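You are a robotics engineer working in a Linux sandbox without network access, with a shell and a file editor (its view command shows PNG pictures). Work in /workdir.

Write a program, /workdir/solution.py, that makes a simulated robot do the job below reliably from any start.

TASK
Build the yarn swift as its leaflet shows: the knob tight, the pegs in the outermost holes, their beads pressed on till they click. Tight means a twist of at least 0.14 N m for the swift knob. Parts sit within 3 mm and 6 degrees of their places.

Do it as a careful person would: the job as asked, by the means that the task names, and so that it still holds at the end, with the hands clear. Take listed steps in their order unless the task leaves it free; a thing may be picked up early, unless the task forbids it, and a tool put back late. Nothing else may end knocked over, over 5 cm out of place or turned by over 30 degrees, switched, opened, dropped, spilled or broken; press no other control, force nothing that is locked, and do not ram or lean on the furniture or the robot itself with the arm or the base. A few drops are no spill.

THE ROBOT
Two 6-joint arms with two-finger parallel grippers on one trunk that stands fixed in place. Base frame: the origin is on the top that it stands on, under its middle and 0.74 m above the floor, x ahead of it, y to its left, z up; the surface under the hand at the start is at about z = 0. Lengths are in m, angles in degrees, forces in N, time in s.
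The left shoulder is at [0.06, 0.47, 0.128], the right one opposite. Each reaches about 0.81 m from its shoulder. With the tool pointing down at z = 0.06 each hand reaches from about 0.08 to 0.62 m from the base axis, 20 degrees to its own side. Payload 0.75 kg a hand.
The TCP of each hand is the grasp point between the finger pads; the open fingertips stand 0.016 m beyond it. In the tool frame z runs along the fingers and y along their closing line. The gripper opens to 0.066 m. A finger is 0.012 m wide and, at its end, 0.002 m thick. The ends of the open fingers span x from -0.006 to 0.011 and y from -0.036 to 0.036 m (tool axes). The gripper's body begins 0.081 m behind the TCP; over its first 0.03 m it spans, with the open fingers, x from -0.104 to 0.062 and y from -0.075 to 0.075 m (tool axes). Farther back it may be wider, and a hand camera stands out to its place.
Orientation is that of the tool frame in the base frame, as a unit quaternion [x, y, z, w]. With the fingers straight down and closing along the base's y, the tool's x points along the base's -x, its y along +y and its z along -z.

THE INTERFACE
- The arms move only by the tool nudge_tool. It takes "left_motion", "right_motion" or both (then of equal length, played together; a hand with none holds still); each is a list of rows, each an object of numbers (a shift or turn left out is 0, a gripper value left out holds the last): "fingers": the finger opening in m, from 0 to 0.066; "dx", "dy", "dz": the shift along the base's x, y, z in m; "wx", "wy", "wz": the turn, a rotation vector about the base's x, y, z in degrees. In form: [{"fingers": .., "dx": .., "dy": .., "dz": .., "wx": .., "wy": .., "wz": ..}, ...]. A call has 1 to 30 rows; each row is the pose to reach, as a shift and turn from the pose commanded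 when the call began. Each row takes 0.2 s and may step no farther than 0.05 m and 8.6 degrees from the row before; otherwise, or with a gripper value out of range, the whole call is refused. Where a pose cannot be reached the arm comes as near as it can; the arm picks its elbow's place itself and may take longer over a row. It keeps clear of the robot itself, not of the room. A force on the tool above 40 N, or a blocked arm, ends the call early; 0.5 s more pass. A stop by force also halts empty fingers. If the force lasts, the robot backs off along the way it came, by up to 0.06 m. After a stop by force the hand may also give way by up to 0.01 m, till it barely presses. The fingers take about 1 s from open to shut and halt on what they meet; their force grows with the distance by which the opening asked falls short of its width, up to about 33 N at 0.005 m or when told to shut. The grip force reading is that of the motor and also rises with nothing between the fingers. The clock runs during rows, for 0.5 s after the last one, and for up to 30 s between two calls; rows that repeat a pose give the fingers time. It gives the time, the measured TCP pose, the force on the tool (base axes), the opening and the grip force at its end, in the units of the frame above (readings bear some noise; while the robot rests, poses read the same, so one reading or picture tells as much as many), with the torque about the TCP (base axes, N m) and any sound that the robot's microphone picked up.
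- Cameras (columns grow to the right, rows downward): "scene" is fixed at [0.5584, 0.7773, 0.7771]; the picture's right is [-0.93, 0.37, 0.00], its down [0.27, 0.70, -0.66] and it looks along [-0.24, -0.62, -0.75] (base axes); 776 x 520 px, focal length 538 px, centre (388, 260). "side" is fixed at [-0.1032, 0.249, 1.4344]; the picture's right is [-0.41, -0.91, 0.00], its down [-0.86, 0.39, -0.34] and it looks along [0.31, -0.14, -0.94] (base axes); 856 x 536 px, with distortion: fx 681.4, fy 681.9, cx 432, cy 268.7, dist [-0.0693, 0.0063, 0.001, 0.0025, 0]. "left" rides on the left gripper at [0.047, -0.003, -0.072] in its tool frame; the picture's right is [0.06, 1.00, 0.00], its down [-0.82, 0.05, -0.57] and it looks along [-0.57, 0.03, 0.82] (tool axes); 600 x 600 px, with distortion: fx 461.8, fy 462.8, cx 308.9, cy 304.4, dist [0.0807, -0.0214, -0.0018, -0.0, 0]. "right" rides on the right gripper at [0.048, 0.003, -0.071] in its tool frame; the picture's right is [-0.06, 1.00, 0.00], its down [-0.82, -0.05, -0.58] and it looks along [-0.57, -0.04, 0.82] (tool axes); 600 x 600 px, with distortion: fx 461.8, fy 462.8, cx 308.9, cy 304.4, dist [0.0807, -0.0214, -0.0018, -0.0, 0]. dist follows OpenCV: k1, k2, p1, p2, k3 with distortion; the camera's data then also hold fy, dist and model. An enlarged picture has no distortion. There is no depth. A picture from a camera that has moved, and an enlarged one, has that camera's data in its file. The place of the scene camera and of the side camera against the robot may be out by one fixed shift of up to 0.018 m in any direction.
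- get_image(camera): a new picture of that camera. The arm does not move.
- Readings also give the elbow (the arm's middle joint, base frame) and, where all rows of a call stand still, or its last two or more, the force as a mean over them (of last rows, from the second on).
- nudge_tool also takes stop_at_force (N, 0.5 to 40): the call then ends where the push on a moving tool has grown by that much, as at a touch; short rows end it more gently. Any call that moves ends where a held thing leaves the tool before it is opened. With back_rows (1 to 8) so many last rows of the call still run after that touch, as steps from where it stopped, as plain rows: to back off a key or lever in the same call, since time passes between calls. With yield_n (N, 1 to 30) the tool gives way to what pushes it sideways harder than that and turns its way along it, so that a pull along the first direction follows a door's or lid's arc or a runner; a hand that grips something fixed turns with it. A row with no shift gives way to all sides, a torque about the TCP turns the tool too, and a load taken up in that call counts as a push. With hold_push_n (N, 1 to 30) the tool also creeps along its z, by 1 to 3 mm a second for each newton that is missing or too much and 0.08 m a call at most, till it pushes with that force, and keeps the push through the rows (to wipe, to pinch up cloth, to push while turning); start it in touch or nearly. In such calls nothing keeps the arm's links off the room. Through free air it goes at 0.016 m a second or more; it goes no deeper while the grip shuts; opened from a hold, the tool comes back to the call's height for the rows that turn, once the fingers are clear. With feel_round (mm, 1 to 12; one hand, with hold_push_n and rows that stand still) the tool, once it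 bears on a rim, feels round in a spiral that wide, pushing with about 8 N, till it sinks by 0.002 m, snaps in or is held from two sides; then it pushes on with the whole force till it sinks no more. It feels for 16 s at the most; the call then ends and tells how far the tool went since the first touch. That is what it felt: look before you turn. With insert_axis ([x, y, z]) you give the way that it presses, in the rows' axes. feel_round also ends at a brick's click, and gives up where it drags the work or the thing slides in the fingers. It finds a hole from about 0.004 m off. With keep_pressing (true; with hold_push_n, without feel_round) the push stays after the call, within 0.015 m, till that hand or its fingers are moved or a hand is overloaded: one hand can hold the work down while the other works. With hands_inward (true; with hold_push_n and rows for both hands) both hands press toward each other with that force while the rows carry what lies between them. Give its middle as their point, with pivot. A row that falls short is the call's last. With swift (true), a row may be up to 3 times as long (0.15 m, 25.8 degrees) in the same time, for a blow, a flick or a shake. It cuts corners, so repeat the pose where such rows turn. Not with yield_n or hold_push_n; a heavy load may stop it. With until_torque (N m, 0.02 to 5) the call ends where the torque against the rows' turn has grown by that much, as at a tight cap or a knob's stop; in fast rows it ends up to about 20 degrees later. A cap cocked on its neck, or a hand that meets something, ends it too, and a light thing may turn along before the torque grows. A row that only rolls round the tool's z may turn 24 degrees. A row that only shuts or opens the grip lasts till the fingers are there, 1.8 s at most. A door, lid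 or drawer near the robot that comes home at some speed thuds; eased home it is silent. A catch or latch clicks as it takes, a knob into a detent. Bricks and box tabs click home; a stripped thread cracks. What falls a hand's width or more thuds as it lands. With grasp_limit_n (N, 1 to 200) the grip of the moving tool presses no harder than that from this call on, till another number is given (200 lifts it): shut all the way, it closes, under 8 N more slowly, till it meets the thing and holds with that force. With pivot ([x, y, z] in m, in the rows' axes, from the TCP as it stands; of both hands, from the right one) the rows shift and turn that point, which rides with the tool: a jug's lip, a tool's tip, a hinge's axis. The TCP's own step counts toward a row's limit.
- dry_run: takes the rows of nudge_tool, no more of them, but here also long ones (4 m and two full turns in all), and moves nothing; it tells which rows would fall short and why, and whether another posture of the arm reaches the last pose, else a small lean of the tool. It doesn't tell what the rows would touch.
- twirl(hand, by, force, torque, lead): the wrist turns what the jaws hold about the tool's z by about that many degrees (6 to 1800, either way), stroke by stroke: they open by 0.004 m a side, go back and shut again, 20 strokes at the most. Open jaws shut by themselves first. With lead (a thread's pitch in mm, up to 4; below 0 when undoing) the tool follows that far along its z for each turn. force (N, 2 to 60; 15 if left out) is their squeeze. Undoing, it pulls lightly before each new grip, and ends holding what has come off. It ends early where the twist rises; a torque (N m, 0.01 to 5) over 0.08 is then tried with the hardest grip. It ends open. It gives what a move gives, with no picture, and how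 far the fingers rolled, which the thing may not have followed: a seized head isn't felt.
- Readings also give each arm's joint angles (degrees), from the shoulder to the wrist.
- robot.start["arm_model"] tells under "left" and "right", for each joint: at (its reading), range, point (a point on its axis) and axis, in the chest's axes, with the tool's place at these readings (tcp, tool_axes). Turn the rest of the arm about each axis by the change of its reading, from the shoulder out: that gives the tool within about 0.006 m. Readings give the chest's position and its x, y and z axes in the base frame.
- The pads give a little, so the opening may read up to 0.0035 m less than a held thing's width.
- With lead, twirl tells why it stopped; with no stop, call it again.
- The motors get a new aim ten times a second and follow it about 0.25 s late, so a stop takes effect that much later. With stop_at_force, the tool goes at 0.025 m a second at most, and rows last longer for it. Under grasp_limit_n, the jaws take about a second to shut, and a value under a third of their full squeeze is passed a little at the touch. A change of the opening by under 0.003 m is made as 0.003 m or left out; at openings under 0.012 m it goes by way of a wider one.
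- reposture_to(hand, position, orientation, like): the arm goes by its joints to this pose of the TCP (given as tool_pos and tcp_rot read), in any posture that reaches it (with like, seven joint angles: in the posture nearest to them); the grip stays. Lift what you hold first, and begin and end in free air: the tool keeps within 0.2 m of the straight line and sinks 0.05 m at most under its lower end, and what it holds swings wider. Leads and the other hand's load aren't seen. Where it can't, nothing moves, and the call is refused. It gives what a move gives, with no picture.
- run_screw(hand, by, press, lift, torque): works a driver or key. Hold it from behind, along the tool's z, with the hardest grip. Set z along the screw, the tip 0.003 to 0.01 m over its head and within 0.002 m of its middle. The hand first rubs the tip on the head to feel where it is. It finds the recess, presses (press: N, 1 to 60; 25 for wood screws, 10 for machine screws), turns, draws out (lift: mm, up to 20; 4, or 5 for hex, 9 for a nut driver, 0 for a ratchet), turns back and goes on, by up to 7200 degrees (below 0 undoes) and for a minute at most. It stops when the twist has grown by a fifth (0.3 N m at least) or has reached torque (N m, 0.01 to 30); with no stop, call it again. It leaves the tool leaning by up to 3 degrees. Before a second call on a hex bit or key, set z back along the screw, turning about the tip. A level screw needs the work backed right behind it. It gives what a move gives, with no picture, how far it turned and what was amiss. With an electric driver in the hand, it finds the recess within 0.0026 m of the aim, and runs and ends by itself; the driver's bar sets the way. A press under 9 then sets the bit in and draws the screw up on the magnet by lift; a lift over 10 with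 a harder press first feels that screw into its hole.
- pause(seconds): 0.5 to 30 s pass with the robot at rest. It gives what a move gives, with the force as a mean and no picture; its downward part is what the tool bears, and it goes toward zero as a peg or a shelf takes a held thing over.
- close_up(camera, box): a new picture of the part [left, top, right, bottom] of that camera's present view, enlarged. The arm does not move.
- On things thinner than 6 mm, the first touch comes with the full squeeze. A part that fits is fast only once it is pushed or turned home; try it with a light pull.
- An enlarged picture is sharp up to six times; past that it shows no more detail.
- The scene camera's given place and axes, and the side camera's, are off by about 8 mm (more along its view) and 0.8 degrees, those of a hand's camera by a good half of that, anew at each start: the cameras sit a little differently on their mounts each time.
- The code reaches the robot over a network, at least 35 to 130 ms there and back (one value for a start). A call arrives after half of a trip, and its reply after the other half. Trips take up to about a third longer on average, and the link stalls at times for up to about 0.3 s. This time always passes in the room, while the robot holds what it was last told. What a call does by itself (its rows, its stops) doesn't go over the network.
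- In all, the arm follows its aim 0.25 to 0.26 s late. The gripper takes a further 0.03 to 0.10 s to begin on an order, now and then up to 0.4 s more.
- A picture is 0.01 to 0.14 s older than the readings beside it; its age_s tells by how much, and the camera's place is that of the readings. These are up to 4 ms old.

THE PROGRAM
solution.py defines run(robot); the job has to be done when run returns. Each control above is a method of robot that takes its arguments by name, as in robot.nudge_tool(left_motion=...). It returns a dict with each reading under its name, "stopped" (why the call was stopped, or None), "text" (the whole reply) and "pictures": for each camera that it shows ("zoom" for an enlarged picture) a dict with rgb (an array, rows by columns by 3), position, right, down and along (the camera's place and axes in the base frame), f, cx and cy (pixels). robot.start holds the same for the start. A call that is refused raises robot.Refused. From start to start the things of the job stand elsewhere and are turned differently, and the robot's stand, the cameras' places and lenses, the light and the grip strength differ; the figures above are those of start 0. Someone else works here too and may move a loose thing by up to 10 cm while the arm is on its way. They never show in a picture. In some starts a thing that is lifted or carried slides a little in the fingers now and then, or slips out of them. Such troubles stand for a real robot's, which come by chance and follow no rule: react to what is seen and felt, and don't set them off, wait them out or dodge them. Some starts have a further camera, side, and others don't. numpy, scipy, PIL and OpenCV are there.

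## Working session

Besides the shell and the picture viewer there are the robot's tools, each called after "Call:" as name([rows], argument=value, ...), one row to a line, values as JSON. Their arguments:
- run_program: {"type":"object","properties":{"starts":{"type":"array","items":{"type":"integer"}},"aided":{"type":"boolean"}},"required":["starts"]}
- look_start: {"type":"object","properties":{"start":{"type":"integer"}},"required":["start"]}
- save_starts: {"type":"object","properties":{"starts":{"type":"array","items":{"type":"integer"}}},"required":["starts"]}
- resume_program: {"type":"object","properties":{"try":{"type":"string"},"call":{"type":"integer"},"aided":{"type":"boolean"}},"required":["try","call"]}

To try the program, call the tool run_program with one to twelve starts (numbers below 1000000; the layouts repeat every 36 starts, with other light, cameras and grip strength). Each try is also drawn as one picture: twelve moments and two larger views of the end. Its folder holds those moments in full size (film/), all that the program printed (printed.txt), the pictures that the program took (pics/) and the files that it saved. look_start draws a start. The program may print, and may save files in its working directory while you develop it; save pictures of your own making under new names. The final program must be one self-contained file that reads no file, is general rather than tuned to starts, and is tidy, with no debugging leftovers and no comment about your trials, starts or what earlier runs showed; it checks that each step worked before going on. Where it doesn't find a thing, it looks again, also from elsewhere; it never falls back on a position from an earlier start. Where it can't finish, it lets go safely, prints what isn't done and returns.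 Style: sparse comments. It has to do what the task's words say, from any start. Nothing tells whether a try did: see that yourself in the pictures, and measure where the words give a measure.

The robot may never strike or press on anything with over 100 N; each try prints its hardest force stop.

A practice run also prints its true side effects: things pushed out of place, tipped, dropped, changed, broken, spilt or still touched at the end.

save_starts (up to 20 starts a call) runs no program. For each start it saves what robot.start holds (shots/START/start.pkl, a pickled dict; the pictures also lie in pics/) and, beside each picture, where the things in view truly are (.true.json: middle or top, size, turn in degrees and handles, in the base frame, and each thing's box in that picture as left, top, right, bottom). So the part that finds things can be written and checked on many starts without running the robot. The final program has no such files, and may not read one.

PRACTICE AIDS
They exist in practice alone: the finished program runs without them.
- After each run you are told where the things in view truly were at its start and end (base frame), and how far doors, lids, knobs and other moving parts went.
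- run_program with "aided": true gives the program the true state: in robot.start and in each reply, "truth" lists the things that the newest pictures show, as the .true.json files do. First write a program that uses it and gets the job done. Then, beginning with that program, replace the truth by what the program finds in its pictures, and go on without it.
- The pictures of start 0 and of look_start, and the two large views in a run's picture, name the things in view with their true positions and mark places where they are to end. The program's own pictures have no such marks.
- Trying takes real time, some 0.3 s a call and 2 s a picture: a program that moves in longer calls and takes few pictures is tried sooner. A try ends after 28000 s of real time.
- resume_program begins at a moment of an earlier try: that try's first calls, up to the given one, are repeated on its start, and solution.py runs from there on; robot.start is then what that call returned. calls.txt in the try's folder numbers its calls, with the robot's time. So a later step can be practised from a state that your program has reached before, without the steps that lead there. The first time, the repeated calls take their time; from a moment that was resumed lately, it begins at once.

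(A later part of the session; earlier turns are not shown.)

Call:
run_program(starts=[95,96,97,98,99,100,101,102,103,104], aided=true)

```text
start 95: the program ran to its end; ended at 1020 s after 683 calls; force stops 0; side effects: none; picture: runs/054_start95/film.png
truly, at the start (base frame, m): swift foot middle [0.268, 0.061, 0.059], turned -102.0 degrees; turned column middle [0.23, 0.205, 0.025], turned 147.0 degrees; bearing ring middle [0.425, 0.156, 0.005], turned -141.0 degrees; brass collar middle [0.188, -0.265, 0.005], turned 76.0 degrees; teal swift arm middle [0.442, 0.275, 0.008], turned 0.0 degrees; orange swift arm middle [0.449, 0.396, 0.008], turned -173.0 degrees; swift peg middle [0.38, -0.108, 0.054], turned -88.0 degrees; swift peg middle [0.382, -0.158, 0.054], turned -88.0 degrees; swift peg middle [0.384, -0.208, 0.054], turned -88.0 degrees; swift peg middle [0.386, -0.258, 0.054], turned -88.0 degrees; swift knob middle [0.298, -0.371, 0.01], turned 25.0 degrees; peg bead middle [0.273, -0.28, 0.012], turned -29.0 degrees; peg bead middle [0.375, -0.029, 0.012], turned -80.0 degrees; peg bead middle [0.153, 0.023, 0.012], turned -128.0 degrees; peg bead middle [0.538, -0.285, 0.012], turned 52.0 degrees; peg holder middle [0.383, -0.183, 0.01], turned -88.0 degrees
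truly, at the end (base frame, m): swift foot middle [0.247, 0.025, 0.059], turned -111.0 degrees; turned column middle [0.247, 0.025, 0.047], turned 114.0 degrees; bearing ring middle [0.247, 0.026, 0.077], turned 106.0 degrees; brass collar middle [0.247, 0.025, 0.102], turned -86.0 degrees; teal swift arm middle [0.248, 0.026, 0.089], turned 180.0 degrees; orange swift arm middle [0.248, 0.026, 0.089], turned -90.0 degrees; swift peg middle [0.249, 0.176, 0.131], turned 50.0 degrees; swift peg middle [0.098, 0.026, 0.131], turned 135.0 degrees; swift peg middle [0.247, -0.124, 0.13], turned -133.0 degrees; swift peg middle [0.398, 0.025, 0.131], turned 14.0 degrees; swift knob middle [0.247, 0.025, 0.117], turned -122.0 degrees; peg bead middle [0.098, 0.026, 0.179], turned -94.0 degrees; peg bead middle [0.249, 0.176, 0.179], turned 142.0 degrees; peg bead middle [0.398, 0.025, 0.179], turned -12.0 degrees; peg bead middle [0.247, -0.124, 0.179], turned 90.0 degrees; yellow round brick middle [0.216, 0.603, 0.012], turned -86.0 degrees
cpu 81 s, 683 calls, 15 mounted []

start 96: the program ran to its end; ended at 513 s after 330 calls; force stops 0; side effects: none; picture: runs/054_start96/film.png
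truly, at the start (base frame, m): swift foot middle [0.406, 0.103, 0.059], turned 85.0 degrees; turned column middle [0.119, -0.178, 0.025], turned -146.0 degrees; bearing ring middle [0.247, -0.362, 0.005], turned -96.0 degrees; brass collar middle [0.134, -0.286, 0.005], turned 130.0 degrees; teal swift arm middle [0.413, 0.276, 0.008], turned -2.0 degrees; orange swift arm middle [0.433, 0.404, 0.008], turned -179.0 degrees; swift peg middle [0.378, -0.043, 0.054], turned -79.0 degrees; swift peg middle [0.387, -0.092, 0.054], turned -79.0 degrees; swift peg middle [0.397, -0.141, 0.054], turned -79.0 degrees; swift peg middle [0.406, -0.19, 0.054], turned -79.0 degrees; swift knob middle [0.22, -0.061, 0.01], turned -74.0 degrees; peg bead middle [0.422, 0.218, 0.012], turned -51.0 degrees; peg bead middle [0.222, 0.093, 0.012], turned -111.0 degrees; peg bead middle [0.427, -0.275, 0.012], turned -98.0 degrees; peg bead middle [0.298, -0.279, 0.012], turned 51.0 degrees; peg holder middle [0.392, -0.117, 0.01], turned -79.0 degrees
truly, at the end (base frame, m): swift foot middle [0.213, 0.035, 0.059], turned 129.0 degrees; turned column middle [0.213, 0.034, 0.047], turned -140.0 degrees; bearing ring middle [0.213, 0.034, 0.077], turned -66.0 degrees; brass collar middle [0.213, 0.035, 0.102], turned 146.0 degrees; teal swift arm middle [0.213, 0.034, 0.089], turned -50.0 degrees; orange swift arm middle [0.213, 0.035, 0.089], turned 40.0 degrees; swift peg middle [0.378, -0.043, 0.054], turned -79.0 degrees; swift peg middle [0.388, -0.092, 0.054], turned -79.0 degrees; swift peg middle [0.397, -0.141, 0.054], turned -79.0 degrees; swift peg middle [0.406, -0.19, 0.054], turned -79.0 degrees; swift knob middle [0.304, -0.145, 0.01], turned -43.0 degrees; peg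 bead middle [0.422, 0.218, 0.012], turned -51.0 degrees; peg bead middle [0.157, 0.258, 0.012], turned -125.0 degrees; peg bead middle [0.427, -0.275, 0.012], turned -98.0 degrees; peg bead middle [0.298, -0.279, 0.012], turned 51.0 degrees; yellow round brick middle [0.216, 0.603, 0.012], turned -86.0 degrees
Stopped, as the knob was not gripped. Not done: tighten the knob, set the pegs, press on the beads, check the pegs.
cpu 50 s, 330 calls, 7 mounted ['245 the knob was not gripped tb=', '259 the knob was not gripped tb=', '271 the knob was not gripped tb=', '283 the knob was not gripped tb=', '298 the knob was not gripped tb=', '310 the knob was not gripped tb=', '322 the knob was not gripped tb=']

start 97: the program ran to its end; ended at 1034 s after 686 calls; force stops 0; side effects: none; picture: runs/054_start97/film.png
truly, at the start (base frame, m): swift foot middle [0.216, 0.027, 0.059], turned -13.0 degrees; turned column middle [0.162, -0.219, 0.025], turned 129.0 degrees; bearing ring middle [0.311, -0.394, 0.005], turned -155.0 degrees; brass collar middle [0.106, -0.32, 0.005], turned -178.0 degrees; teal swift arm middle [0.224, 0.309, 0.008], turned 180.0 degrees; orange swift arm middle [0.465, 0.249, 0.008], turned -3.0 degrees; swift peg middle [0.381, -0.129, 0.054], turned -114.0 degrees; swift peg middle [0.361, -0.175, 0.054], turned -114.0 degrees; swift peg middle [0.341, -0.22, 0.054], turned -114.0 degrees; swift peg middle [0.321, -0.266, 0.054], turned -114.0 degrees; swift knob middle [0.471, -0.342, 0.01], turned 69.0 degrees; peg bead middle [0.236, -0.158, 0.012], turned -24.0 degrees; peg bead middle [0.353, 0.01, 0.012], turned -91.0 degrees; peg bead middle [0.171, -0.287, 0.012], turned 28.0 degrees; peg bead middle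 [0.359, -0.034, 0.012], turned 88.0 degrees; white two-by-two brick middle [0.416, 0.455, 0.012], turned 87.0 degrees
truly, at the end (base frame, m): swift foot middle [0.217, 0.026, 0.059], turned -15.0 degrees; turned column middle [0.217, 0.026, 0.047], turned 124.0 degrees; bearing ring middle [0.217, 0.026, 0.077], turned 168.0 degrees; brass collar middle [0.217, 0.026, 0.102], turned 30.0 degrees; teal swift arm middle [0.217, 0.026, 0.089], turned 0.0 degrees; orange swift arm middle [0.218, 0.026, 0.089], turned 90.0 degrees; swift peg middle [0.217, 0.176, 0.131], turned 45.0 degrees; swift peg middle [0.067, 0.025, 0.131], turned 136.0 degrees; swift peg middle [0.218, -0.124, 0.131], turned -135.0 degrees; swift peg middle [0.367, 0.027, 0.131], turned -33.0 degrees; swift knob middle [0.217, 0.026, 0.117], turned -48.0 degrees; peg bead middle [0.367, 0.027, 0.179], turned 88.0 degrees; peg bead middle [0.218, -0.124, 0.179], turned -126.0 degrees; peg bead middle [0.217, 0.176, 0.179], turned -142.0 degrees; peg bead middle [0.067, 0.025, 0.179], turned -178.0 degrees; yellow round brick middle [0.216, 0.503, 0.012], turned -86.0 degrees
cpu 82 s, 686 calls, 15 mounted []

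start 98: the program ran to its end; ended at 989 s after 681 calls; force stops 0; side effects: none; picture: runs/054_start98/film.png
truly, at the start (base frame, m): swift foot middle [0.195, 0.07, 0.059], turned -90.0 degrees; turned column middle [0.2, -0.093, 0.025], turned 42.0 degrees; bearing ring middle [0.076, -0.136, 0.005], turned -75.0 degrees; brass collar middle [0.255, -0.204, 0.005], turned 3.0 degrees; teal swift arm middle [0.197, 0.231, 0.008], turned -166.0 degrees; orange swift arm middle [0.357, 0.411, 0.008], turned 5.0 degrees; swift peg middle [0.337, -0.121, 0.054], turned -97.0 degrees; swift peg middle [0.331, -0.171, 0.054], turned -97.0 degrees; swift peg middle [0.324, -0.22, 0.054], turned -97.0 degrees; swift peg middle [0.318, -0.27, 0.054], turned -97.0 degrees; swift knob middle [0.345, -0.036, 0.01], turned -114.0 degrees; peg bead middle [0.117, -0.242, 0.012], turned 8.0 degrees; peg bead middle [0.159, -0.291, 0.012], turned -90.0 degrees; peg bead middle [0.295, 0.067, 0.012], turned 84.0 degrees; peg bead middle [0.083, 0.142, 0.012], turned -71.0 degrees; white two-by-two brick middle [0.316, 0.555, 0.012], turned 87.0 degrees
truly, at the end (base frame, m): swift foot middle [0.221, 0.022, 0.059], turned -94.0 degrees; turned column middle [0.221, 0.023, 0.047], turned 53.0 degrees; bearing ring middle [0.222, 0.022, 0.077], turned -142.0 degrees; brass collar middle [0.221, 0.022, 0.102], turned 80.0 degrees; teal swift arm middle [0.221, 0.022, 0.089], turned -180.0 degrees; orange swift arm middle [0.221, 0.022, 0.089], turned -90.0 degrees; swift peg middle [0.222, -0.127, 0.131], turned -134.0 degrees; swift peg middle [0.372, 0.023, 0.131], turned -49.0 degrees; swift peg middle [0.22, 0.172, 0.131], turned 46.0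 degrees; swift peg middle [0.071, 0.021, 0.131], turned -170.0 degrees; swift knob middle [0.221, 0.022, 0.117], turned 35.0 degrees; peg bead middle [0.071, 0.021, 0.179], turned -130.0 degrees; peg bead middle [0.222, -0.127, 0.179], turned -93.0 degrees; peg bead middle [0.22, 0.172, 0.179], turned 46.0 degrees; peg bead middle [0.372, 0.023, 0.179], turned -55.0 degrees; white two-by-two brick middle [0.316, 0.555, 0.012], turned 87.0 degrees
MOVED {'peg holder': (3, 354)}
cpu 85 s, 681 calls, 15 mounted []

start 99: the program ran to its end; ended at 991 s after 680 calls; force stops 0; side effects: none; picture: runs/054_start99/film.png
truly, at the start (base frame, m): swift foot middle [0.286, -0.161, 0.059], turned -84.0 degrees; turned column middle [0.432, -0.089, 0.025], turned -55.0 degrees; bearing ring middle [0.52, -0.498, 0.005], turned 176.0 degrees; brass collar middle [0.115, -0.303, 0.005], turned -67.0 degrees; teal swift arm middle [0.268, 0.033, 0.008], turned -6.0 degrees; orange swift arm middle [0.212, 0.262, 0.008], turned 172.0 degrees; swift peg middle [0.41, -0.275, 0.054], turned -90.0 degrees; swift peg middle [0.41, -0.325, 0.054], turned -90.0 degrees; swift peg middle [0.41, -0.375, 0.054], turned -90.0 degrees; swift peg middle [0.41, -0.425, 0.054], turned -90.0 degrees; swift knob middle [0.309, -0.368, 0.01], turned 120.0 degrees; peg bead middle [0.469, -0.379, 0.012], turned -93.0 degrees; peg bead middle [0.288, -0.053, 0.012], turned -87.0 degrees; peg bead middle [0.264, -0.528, 0.012], turned 2.0 degrees; peg bead middle [0.419, -0.181, 0.012], turned 75.0 degrees; black two-by-two brick middle [0.283, 0.488, 0.012], turned -88.0 degrees
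truly, at the end (base frame, m): swift foot middle [0.202, -0.052, 0.059], turned -91.0 degrees; turned column middle [0.202, -0.052, 0.047], turned -36.0 degrees; bearing ring middle [0.202, -0.051, 0.077], turned 179.0 degrees; brass collar middle [0.202, -0.052, 0.102], turned 71.0 degrees; teal swift arm middle [0.202, -0.052, 0.089], turned -180.0 degrees; orange swift arm middle [0.202, -0.052, 0.089], turned -90.0 degrees; swift peg middle [0.201, 0.098, 0.131], turned 46.0 degrees; swift peg middle [0.052, -0.053, 0.131], turned 154.0 degrees; swift peg middle [0.203, -0.202, 0.13], turned -134.0 degrees; swift peg middle [0.352, -0.05, 0.131], turned 22.0 degrees; swift knob middle [0.202, -0.052, 0.117], turned -94.0 degrees; peg bead middle [0.201, 0.098, 0.179], turned -24.0 degrees; peg bead middle [0.052, -0.053, 0.179], turned 10.0 degrees; peg bead middle [0.203, -0.202, 0.179], turned 72.0 degrees; peg bead middle [0.352, -0.05, 0.179], turned 171.0 degrees; yellow round brick middle [0.216, 0.403, 0.012], turned -86.0 degrees
cpu 87 s, 680 calls, 15 mounted []

start 100: the program ran to its end; ended at 1055 s after 711 calls; force stops 0; side effects: none; picture: runs/054_start100/film.png
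truly, at the start (base frame, m): swift foot middle [0.314, 0.098, 0.059], turned -60.0 degrees; turned column middle [0.186, 0.023, 0.025], turned -172.0 degrees; bearing ring middle [0.229, -0.204, 0.005], turned -69.0 degrees; brass collar middle [0.453, -0.324, 0.005], turned 56.0 degrees; teal swift arm middle [0.272, 0.302, 0.008], turned 5.0 degrees; orange swift arm middle [0.342, 0.43, 0.008], turned 1.0 degrees; swift peg middle [0.385, -0.081, 0.054], turned -82.0 degrees; swift peg middle [0.392, -0.131, 0.054], turned -82.0 degrees; swift peg middle [0.399, -0.18, 0.054], turned -82.0 degrees; swift peg middle [0.406, -0.23, 0.054], turned -82.0 degrees; swift knob middle [0.455, -0.007, 0.01], turned 154.0 degrees; peg bead middle [0.445, 0.123, 0.012], turned 165.0 degrees; peg bead middle [0.285, -0.139, 0.012], turned -61.0 degrees; peg bead middle [0.001, -0.152, 0.012], turned -61.0 degrees; peg bead middle [0.255, -0.058, 0.012], turned -159.0 degrees; peg holder middle [0.395, -0.156, 0.01], turned -82.0 degrees
truly, at the end (base frame, m): swift foot middle [0.222, 0.037, 0.059], turned -69.0 degrees; turned column middle [0.222, 0.037, 0.047], turned -147.0 degrees; bearing ring middle [0.223, 0.037, 0.077], turned -132.0 degrees; brass collar middle [0.222, 0.037, 0.102], turned -79.0 degrees; teal swift arm middle [0.223, 0.037, 0.089], turned 179.0 degrees; orange swift arm middle [0.223, 0.037, 0.089], turned 89.0 degrees; swift peg middle [0.225, 0.187, 0.131], turned 45.0 degrees; swift peg middle [0.072, 0.039, 0.131], turned 135.0 degrees; swift peg middle [0.221, -0.113, 0.131], turned -131.0 degrees; swift peg middle [0.372, 0.036, 0.131], turned -60.0 degrees; swift knob middle [0.222, 0.037, 0.117], turned -74.0 degrees; peg bead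 middle [0.372, 0.036, 0.179], turned -66.0 degrees; peg bead middle [0.225, 0.187, 0.179], turned 41.0 degrees; peg bead middle [0.221, -0.113, 0.179], turned -134.0 degrees; yellow round brick middle [0.216, 0.603, 0.012], turned -86.0 degrees; black two-by-two sloped brick middle [0.348, 0.591, 0.012], turned 89.0 degrees
cpu 85 s, 711 calls, 15 mounted []

start 101: the program ran to its end; ended at 1026 s after 729 calls; force stops 0; side effects: none; picture: runs/054_start101/film.png
truly, at the start (base frame, m): swift foot middle [0.382, 0.117, 0.059], turned -69.0 degrees; turned column middle [0.243, -0.05, 0.025], turned -120.0 degrees; bearing ring middle [0.252, -0.237, 0.005], turned -142.0 degrees; brass collar middle [0.253, -0.169, 0.005], turned -7.0 degrees; teal swift arm middle [0.298, 0.279, 0.008], turned 1.0 degrees; orange swift arm middle [0.488, 0.37, 0.008], turned -7.0 degrees; swift peg middle [0.41, -0.075, 0.054], turned -90.0 degrees; swift peg middle [0.41, -0.125, 0.054], turned -90.0 degrees; swift peg middle [0.41, -0.175, 0.054], turned -90.0 degrees; swift peg middle [0.41, -0.225, 0.054], turned -90.0 degrees; swift knob middle [0.327, -0.234, 0.01], turned -109.0 degrees; peg bead middle [0.406, -0.29, 0.012], turned 116.0 degrees; peg bead middle [0.155, -0.08, 0.012], turned -67.0 degrees; peg bead middle [0.14, -0.363, 0.012], turned -77.0 degrees; peg bead middle [0.43, -0.005, 0.012], turned 53.0 degrees; peg holder middle [0.41, -0.15, 0.01], turned -90.0 degrees
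truly, at the end (base frame, m): swift foot middle [0.246, -0.004, 0.059], turned -82.0 degrees; turned column middle [0.246, -0.004, 0.047], turned -123.0 degrees; bearing ring middle [0.246, -0.004, 0.077], turned 130.0 degrees; brass collar middle [0.246, -0.004, 0.102], turned 139.0 degrees; teal swift arm middle [0.246, -0.004, 0.089], turned 90.0 degrees; orange swift arm middle [0.246, -0.004, 0.089], turned -1.0 degrees; swift peg middle [0.247, 0.146, 0.131], turned 43.0 degrees; swift peg middle [0.096, -0.001, 0.131], turned 134.0 degrees; swift peg middle [0.245, -0.154, 0.131], turned -135.0 degrees; swift peg middle [0.396, -0.007, 0.13], turned -78.0 degrees; swift knob middle [0.246, -0.004, 0.117], turned 118.0 degrees; peg bead middle [0.247, 0.146, 0.179], turned -103.0 degrees; peg bead middle [0.396, -0.007, 0.179], turned 13.0 degrees; peg bead middle [0.096, -0.001, 0.179], turned 128.0 degrees; peg bead middle [0.245, -0.154, 0.179], turned 2.0 degrees; yellow round brick middle [0.216, 0.603, 0.012], turned -86.0 degrees
MOVED {'peg holder': (3, 447)}
cpu 89 s, 729 calls, 15 mounted []

start 102: the program ran to its end; ended at 1044 s after 682 calls; force stops 0; side effects: none; picture: runs/054_start102/film.png
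truly, at the start (base frame, m): swift foot middle [0.236, 0.088, 0.059], turned 8.0 degrees; turned column middle [0.151, -0.058, 0.025], turned -163.0 degrees; bearing ring middle [0.208, -0.329, 0.005], turned -163.0 degrees; brass collar middle [0.444, -0.305, 0.005], turned -8.0 degrees; teal swift arm middle [0.388, 0.258, 0.008], turned -3.0 degrees; orange swift arm middle [0.431, 0.344, 0.008], turned -10.0 degrees; swift peg middle [0.451, 0.003, 0.054], turned -103.0 degrees; swift peg middle [0.44, -0.046, 0.054], turned -103.0 degrees; swift peg middle [0.428, -0.095, 0.054], turned -103.0 degrees; swift peg middle [0.417, -0.144, 0.054], turned -103.0 degrees; swift knob middle [0.217, -0.215, 0.01], turned 144.0 degrees; peg bead middle [0.259, -0.138, 0.012], turned -75.0 degrees; peg bead middle [0.35, -0.067, 0.012], turned -115.0 degrees; peg bead middle [0.353, 0.184, 0.012], turned -118.0 degrees; peg bead middle [0.22, -0.046, 0.012], turned -118.0 degrees; peg holder middle [0.434, -0.071, 0.01], turned -103.0 degrees
truly, at the end (base frame, m): swift foot middle [0.247, 0.01, 0.059], turned -29.0 degrees; turned column middle [0.247, 0.01, 0.047], turned 170.0 degrees; bearing ring middle [0.247, 0.01, 0.077], turned 106.0 degrees; teal swift arm middle [0.248, 0.01, 0.089], turned 0.0 degrees; orange swift arm middle [0.248, 0.01, 0.089], turned 90.0 degrees; swift peg middle [0.098, 0.009, 0.131], turned 110.0 degrees; swift peg middle [0.247, 0.16, 0.131], turned 75.0 degrees; swift peg middle [0.249, -0.14, 0.13], turned -134.0 degrees; swift peg middle [0.397, 0.011, 0.131], turned -18.0 degrees; swift knob middle [0.247, 0.01, 0.117], turned -119.0 degrees; peg bead middle [0.397, 0.011, 0.179], turned 63.0 degrees; peg bead middle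 [0.249, -0.14, 0.179], turned 150.0 degrees; peg bead middle [0.098, 0.009, 0.179], turned -48.0 degrees; peg bead middle [0.247, 0.16, 0.179], turned 102.0 degrees; yellow round brick middle [0.216, 0.603, 0.012], turned -86.0 degrees; black two-by-two sloped brick middle [0.348, 0.591, 0.012], turned 89.0 degrees
MOVED {'peg holder': (3, 398)}
cpu 84 s, 682 calls, 15 mounted []

start 103: the program ran to its end; ended at 1003 s after 702 calls; force stops 0; side effects: none; picture: runs/054_start103/film.png
truly, at the start (base frame, m): swift foot middle [0.286, 0.039, 0.059], turned -91.0 degrees; turned column middle [0.114, 0.004, 0.025], turned -54.0 degrees; bearing ring middle [0.233, -0.119, 0.005], turned -51.0 degrees; brass collar middle [0.212, -0.325, 0.005], turned 81.0 degrees; teal swift arm middle [0.33, 0.202, 0.008], turned 163.0 degrees; orange swift arm middle [0.419, 0.345, 0.008], turned -6.0 degrees; swift peg middle [0.438, -0.079, 0.054], turned -93.0 degrees; swift peg middle [0.435, -0.128, 0.054], turned -93.0 degrees; swift peg middle [0.432, -0.178, 0.054], turned -93.0 degrees; swift peg middle [0.429, -0.228, 0.054], turned -93.0 degrees; swift knob middle [0.256, -0.245, 0.01], turned 121.0 degrees; peg bead middle [0.361, -0.142, 0.012], turned 88.0 degrees; peg bead middle [0.341, -0.069, 0.012], turned 46.0 degrees; peg bead middle [0.071, -0.241, 0.012], turned 56.0 degrees; peg bead middle [0.312, -0.17, 0.012], turned 2.0 degrees; white two-by-two brick middle [0.416, 0.555, 0.012], turned 87.0 degrees
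truly, at the end (base frame, m): swift foot middle [0.259, 0.005, 0.059], turned -102.0 degrees; turned column middle [0.259, 0.006, 0.047], turned -104.0 degrees; bearing ring middle [0.259, 0.006, 0.077], turned -162.0 degrees; brass collar middle [0.259, 0.005, 0.102], turned -109.0 degrees; teal swift arm middle [0.259, 0.005, 0.089], turned 180.0 degrees; orange swift arm middle [0.259, 0.005, 0.089], turned 90.0 degrees; swift peg middle [0.26, 0.155, 0.131], turned 51.0 degrees; swift peg middle [0.109, 0.005, 0.131], turned 135.0 degrees; swift peg middle [0.259, -0.145, 0.131], turned -134.0 degrees; swift peg middle [0.409, 0.005, 0.131], turned 8.0 degrees; swift knob middle [0.259, 0.005, 0.117], turned 56.0 degrees; peg bead middle [0.259, -0.145, 0.179], turned 113.0 degrees; peg bead middle [0.409, 0.005, 0.179], turned 144.0 degrees; peg bead middle [0.109, 0.005, 0.179], turned -71.0 degrees; peg bead middle [0.26, 0.155, 0.179], turned 150.0 degrees; yellow round brick middle [0.216, 0.603, 0.012], turned -86.0 degrees
MOVED {'peg holder': (3, 369)}
cpu 81 s, 702 calls, 15 mounted []

start 104: the program ran to its end; ended at 978 s after 657 calls; force stops 0; side effects: none; picture: runs/054_start104/film.png
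truly, at the start (base frame, m): swift foot middle [0.322, 0.075, 0.059], turned 147.0 degrees; turned column middle [0.122, 0.094, 0.025], turned -128.0 degrees; bearing ring middle [0.165, -0.082, 0.005], turned -143.0 degrees; brass collar middle [0.184, 0.152, 0.005], turned -93.0 degrees; teal swift arm middle [0.428, 0.253, 0.008], turned 11.0 degrees; orange swift arm middle [0.412, 0.364, 0.008], turned 12.0 degrees; swift peg middle [0.365, -0.073, 0.054], turned -81.0 degrees; swift peg middle [0.373, -0.123, 0.054], turned -81.0 degrees; swift peg middle [0.381, -0.172, 0.054], turned -81.0 degrees; swift peg middle [0.389, -0.221, 0.054], turned -81.0 degrees; swift knob middle [0.019, -0.106, 0.01], turned -56.0 degrees; peg bead middle [0.241, -0.153, 0.012], turned 81.0 degrees; peg bead middle [0.407, -0.322, 0.012], turned -106.0 degrees; peg bead middle [0.208, -0.222, 0.012], turned -137.0 degrees; peg bead middle [0.107, -0.242, 0.012], turned 128.0 degrees; peg holder middle [0.377, -0.147, 0.01], turned -81.0 degrees
truly, at the end (base frame, m): swift foot middle [0.247, 0.032, 0.059], turned 144.0 degrees; turned column middle [0.248, 0.033, 0.047], turned -153.0 degrees; bearing ring middle [0.247, 0.033, 0.077], turned 152.0 degrees; brass collar middle [0.247, 0.033, 0.102], turned 148.0 degrees; teal swift arm middle [0.248, 0.033, 0.089], turned 179.0 degrees; orange swift arm middle [0.247, 0.033, 0.089], turned 89.0 degrees; swift peg middle [0.25, 0.183, 0.131], turned 48.0 degrees; swift peg middle [0.098, 0.035, 0.131], turned 134.0 degrees; swift peg middle [0.245, -0.117, 0.131], turned -123.0 degrees; swift peg middle [0.398, 0.03, 0.131], turned -13.0 degrees; swift knob middle [0.247, 0.032, 0.117], turned -148.0 degrees; peg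 bead middle [0.398, 0.03, 0.179], turned 169.0 degrees; peg bead middle [0.245, -0.117, 0.179], turned -54.0 degrees; peg bead middle [0.25, 0.183, 0.179], turned 59.0 degrees; peg bead middle [0.098, 0.035, 0.179], turned 18.0 degrees; white two-by-two brick middle [0.366, 0.555, 0.012], turned 87.0 degrees
MOVED {'peg holder': (3, 370)}
cpu 80 s, 657 calls, 15 mounted []
```

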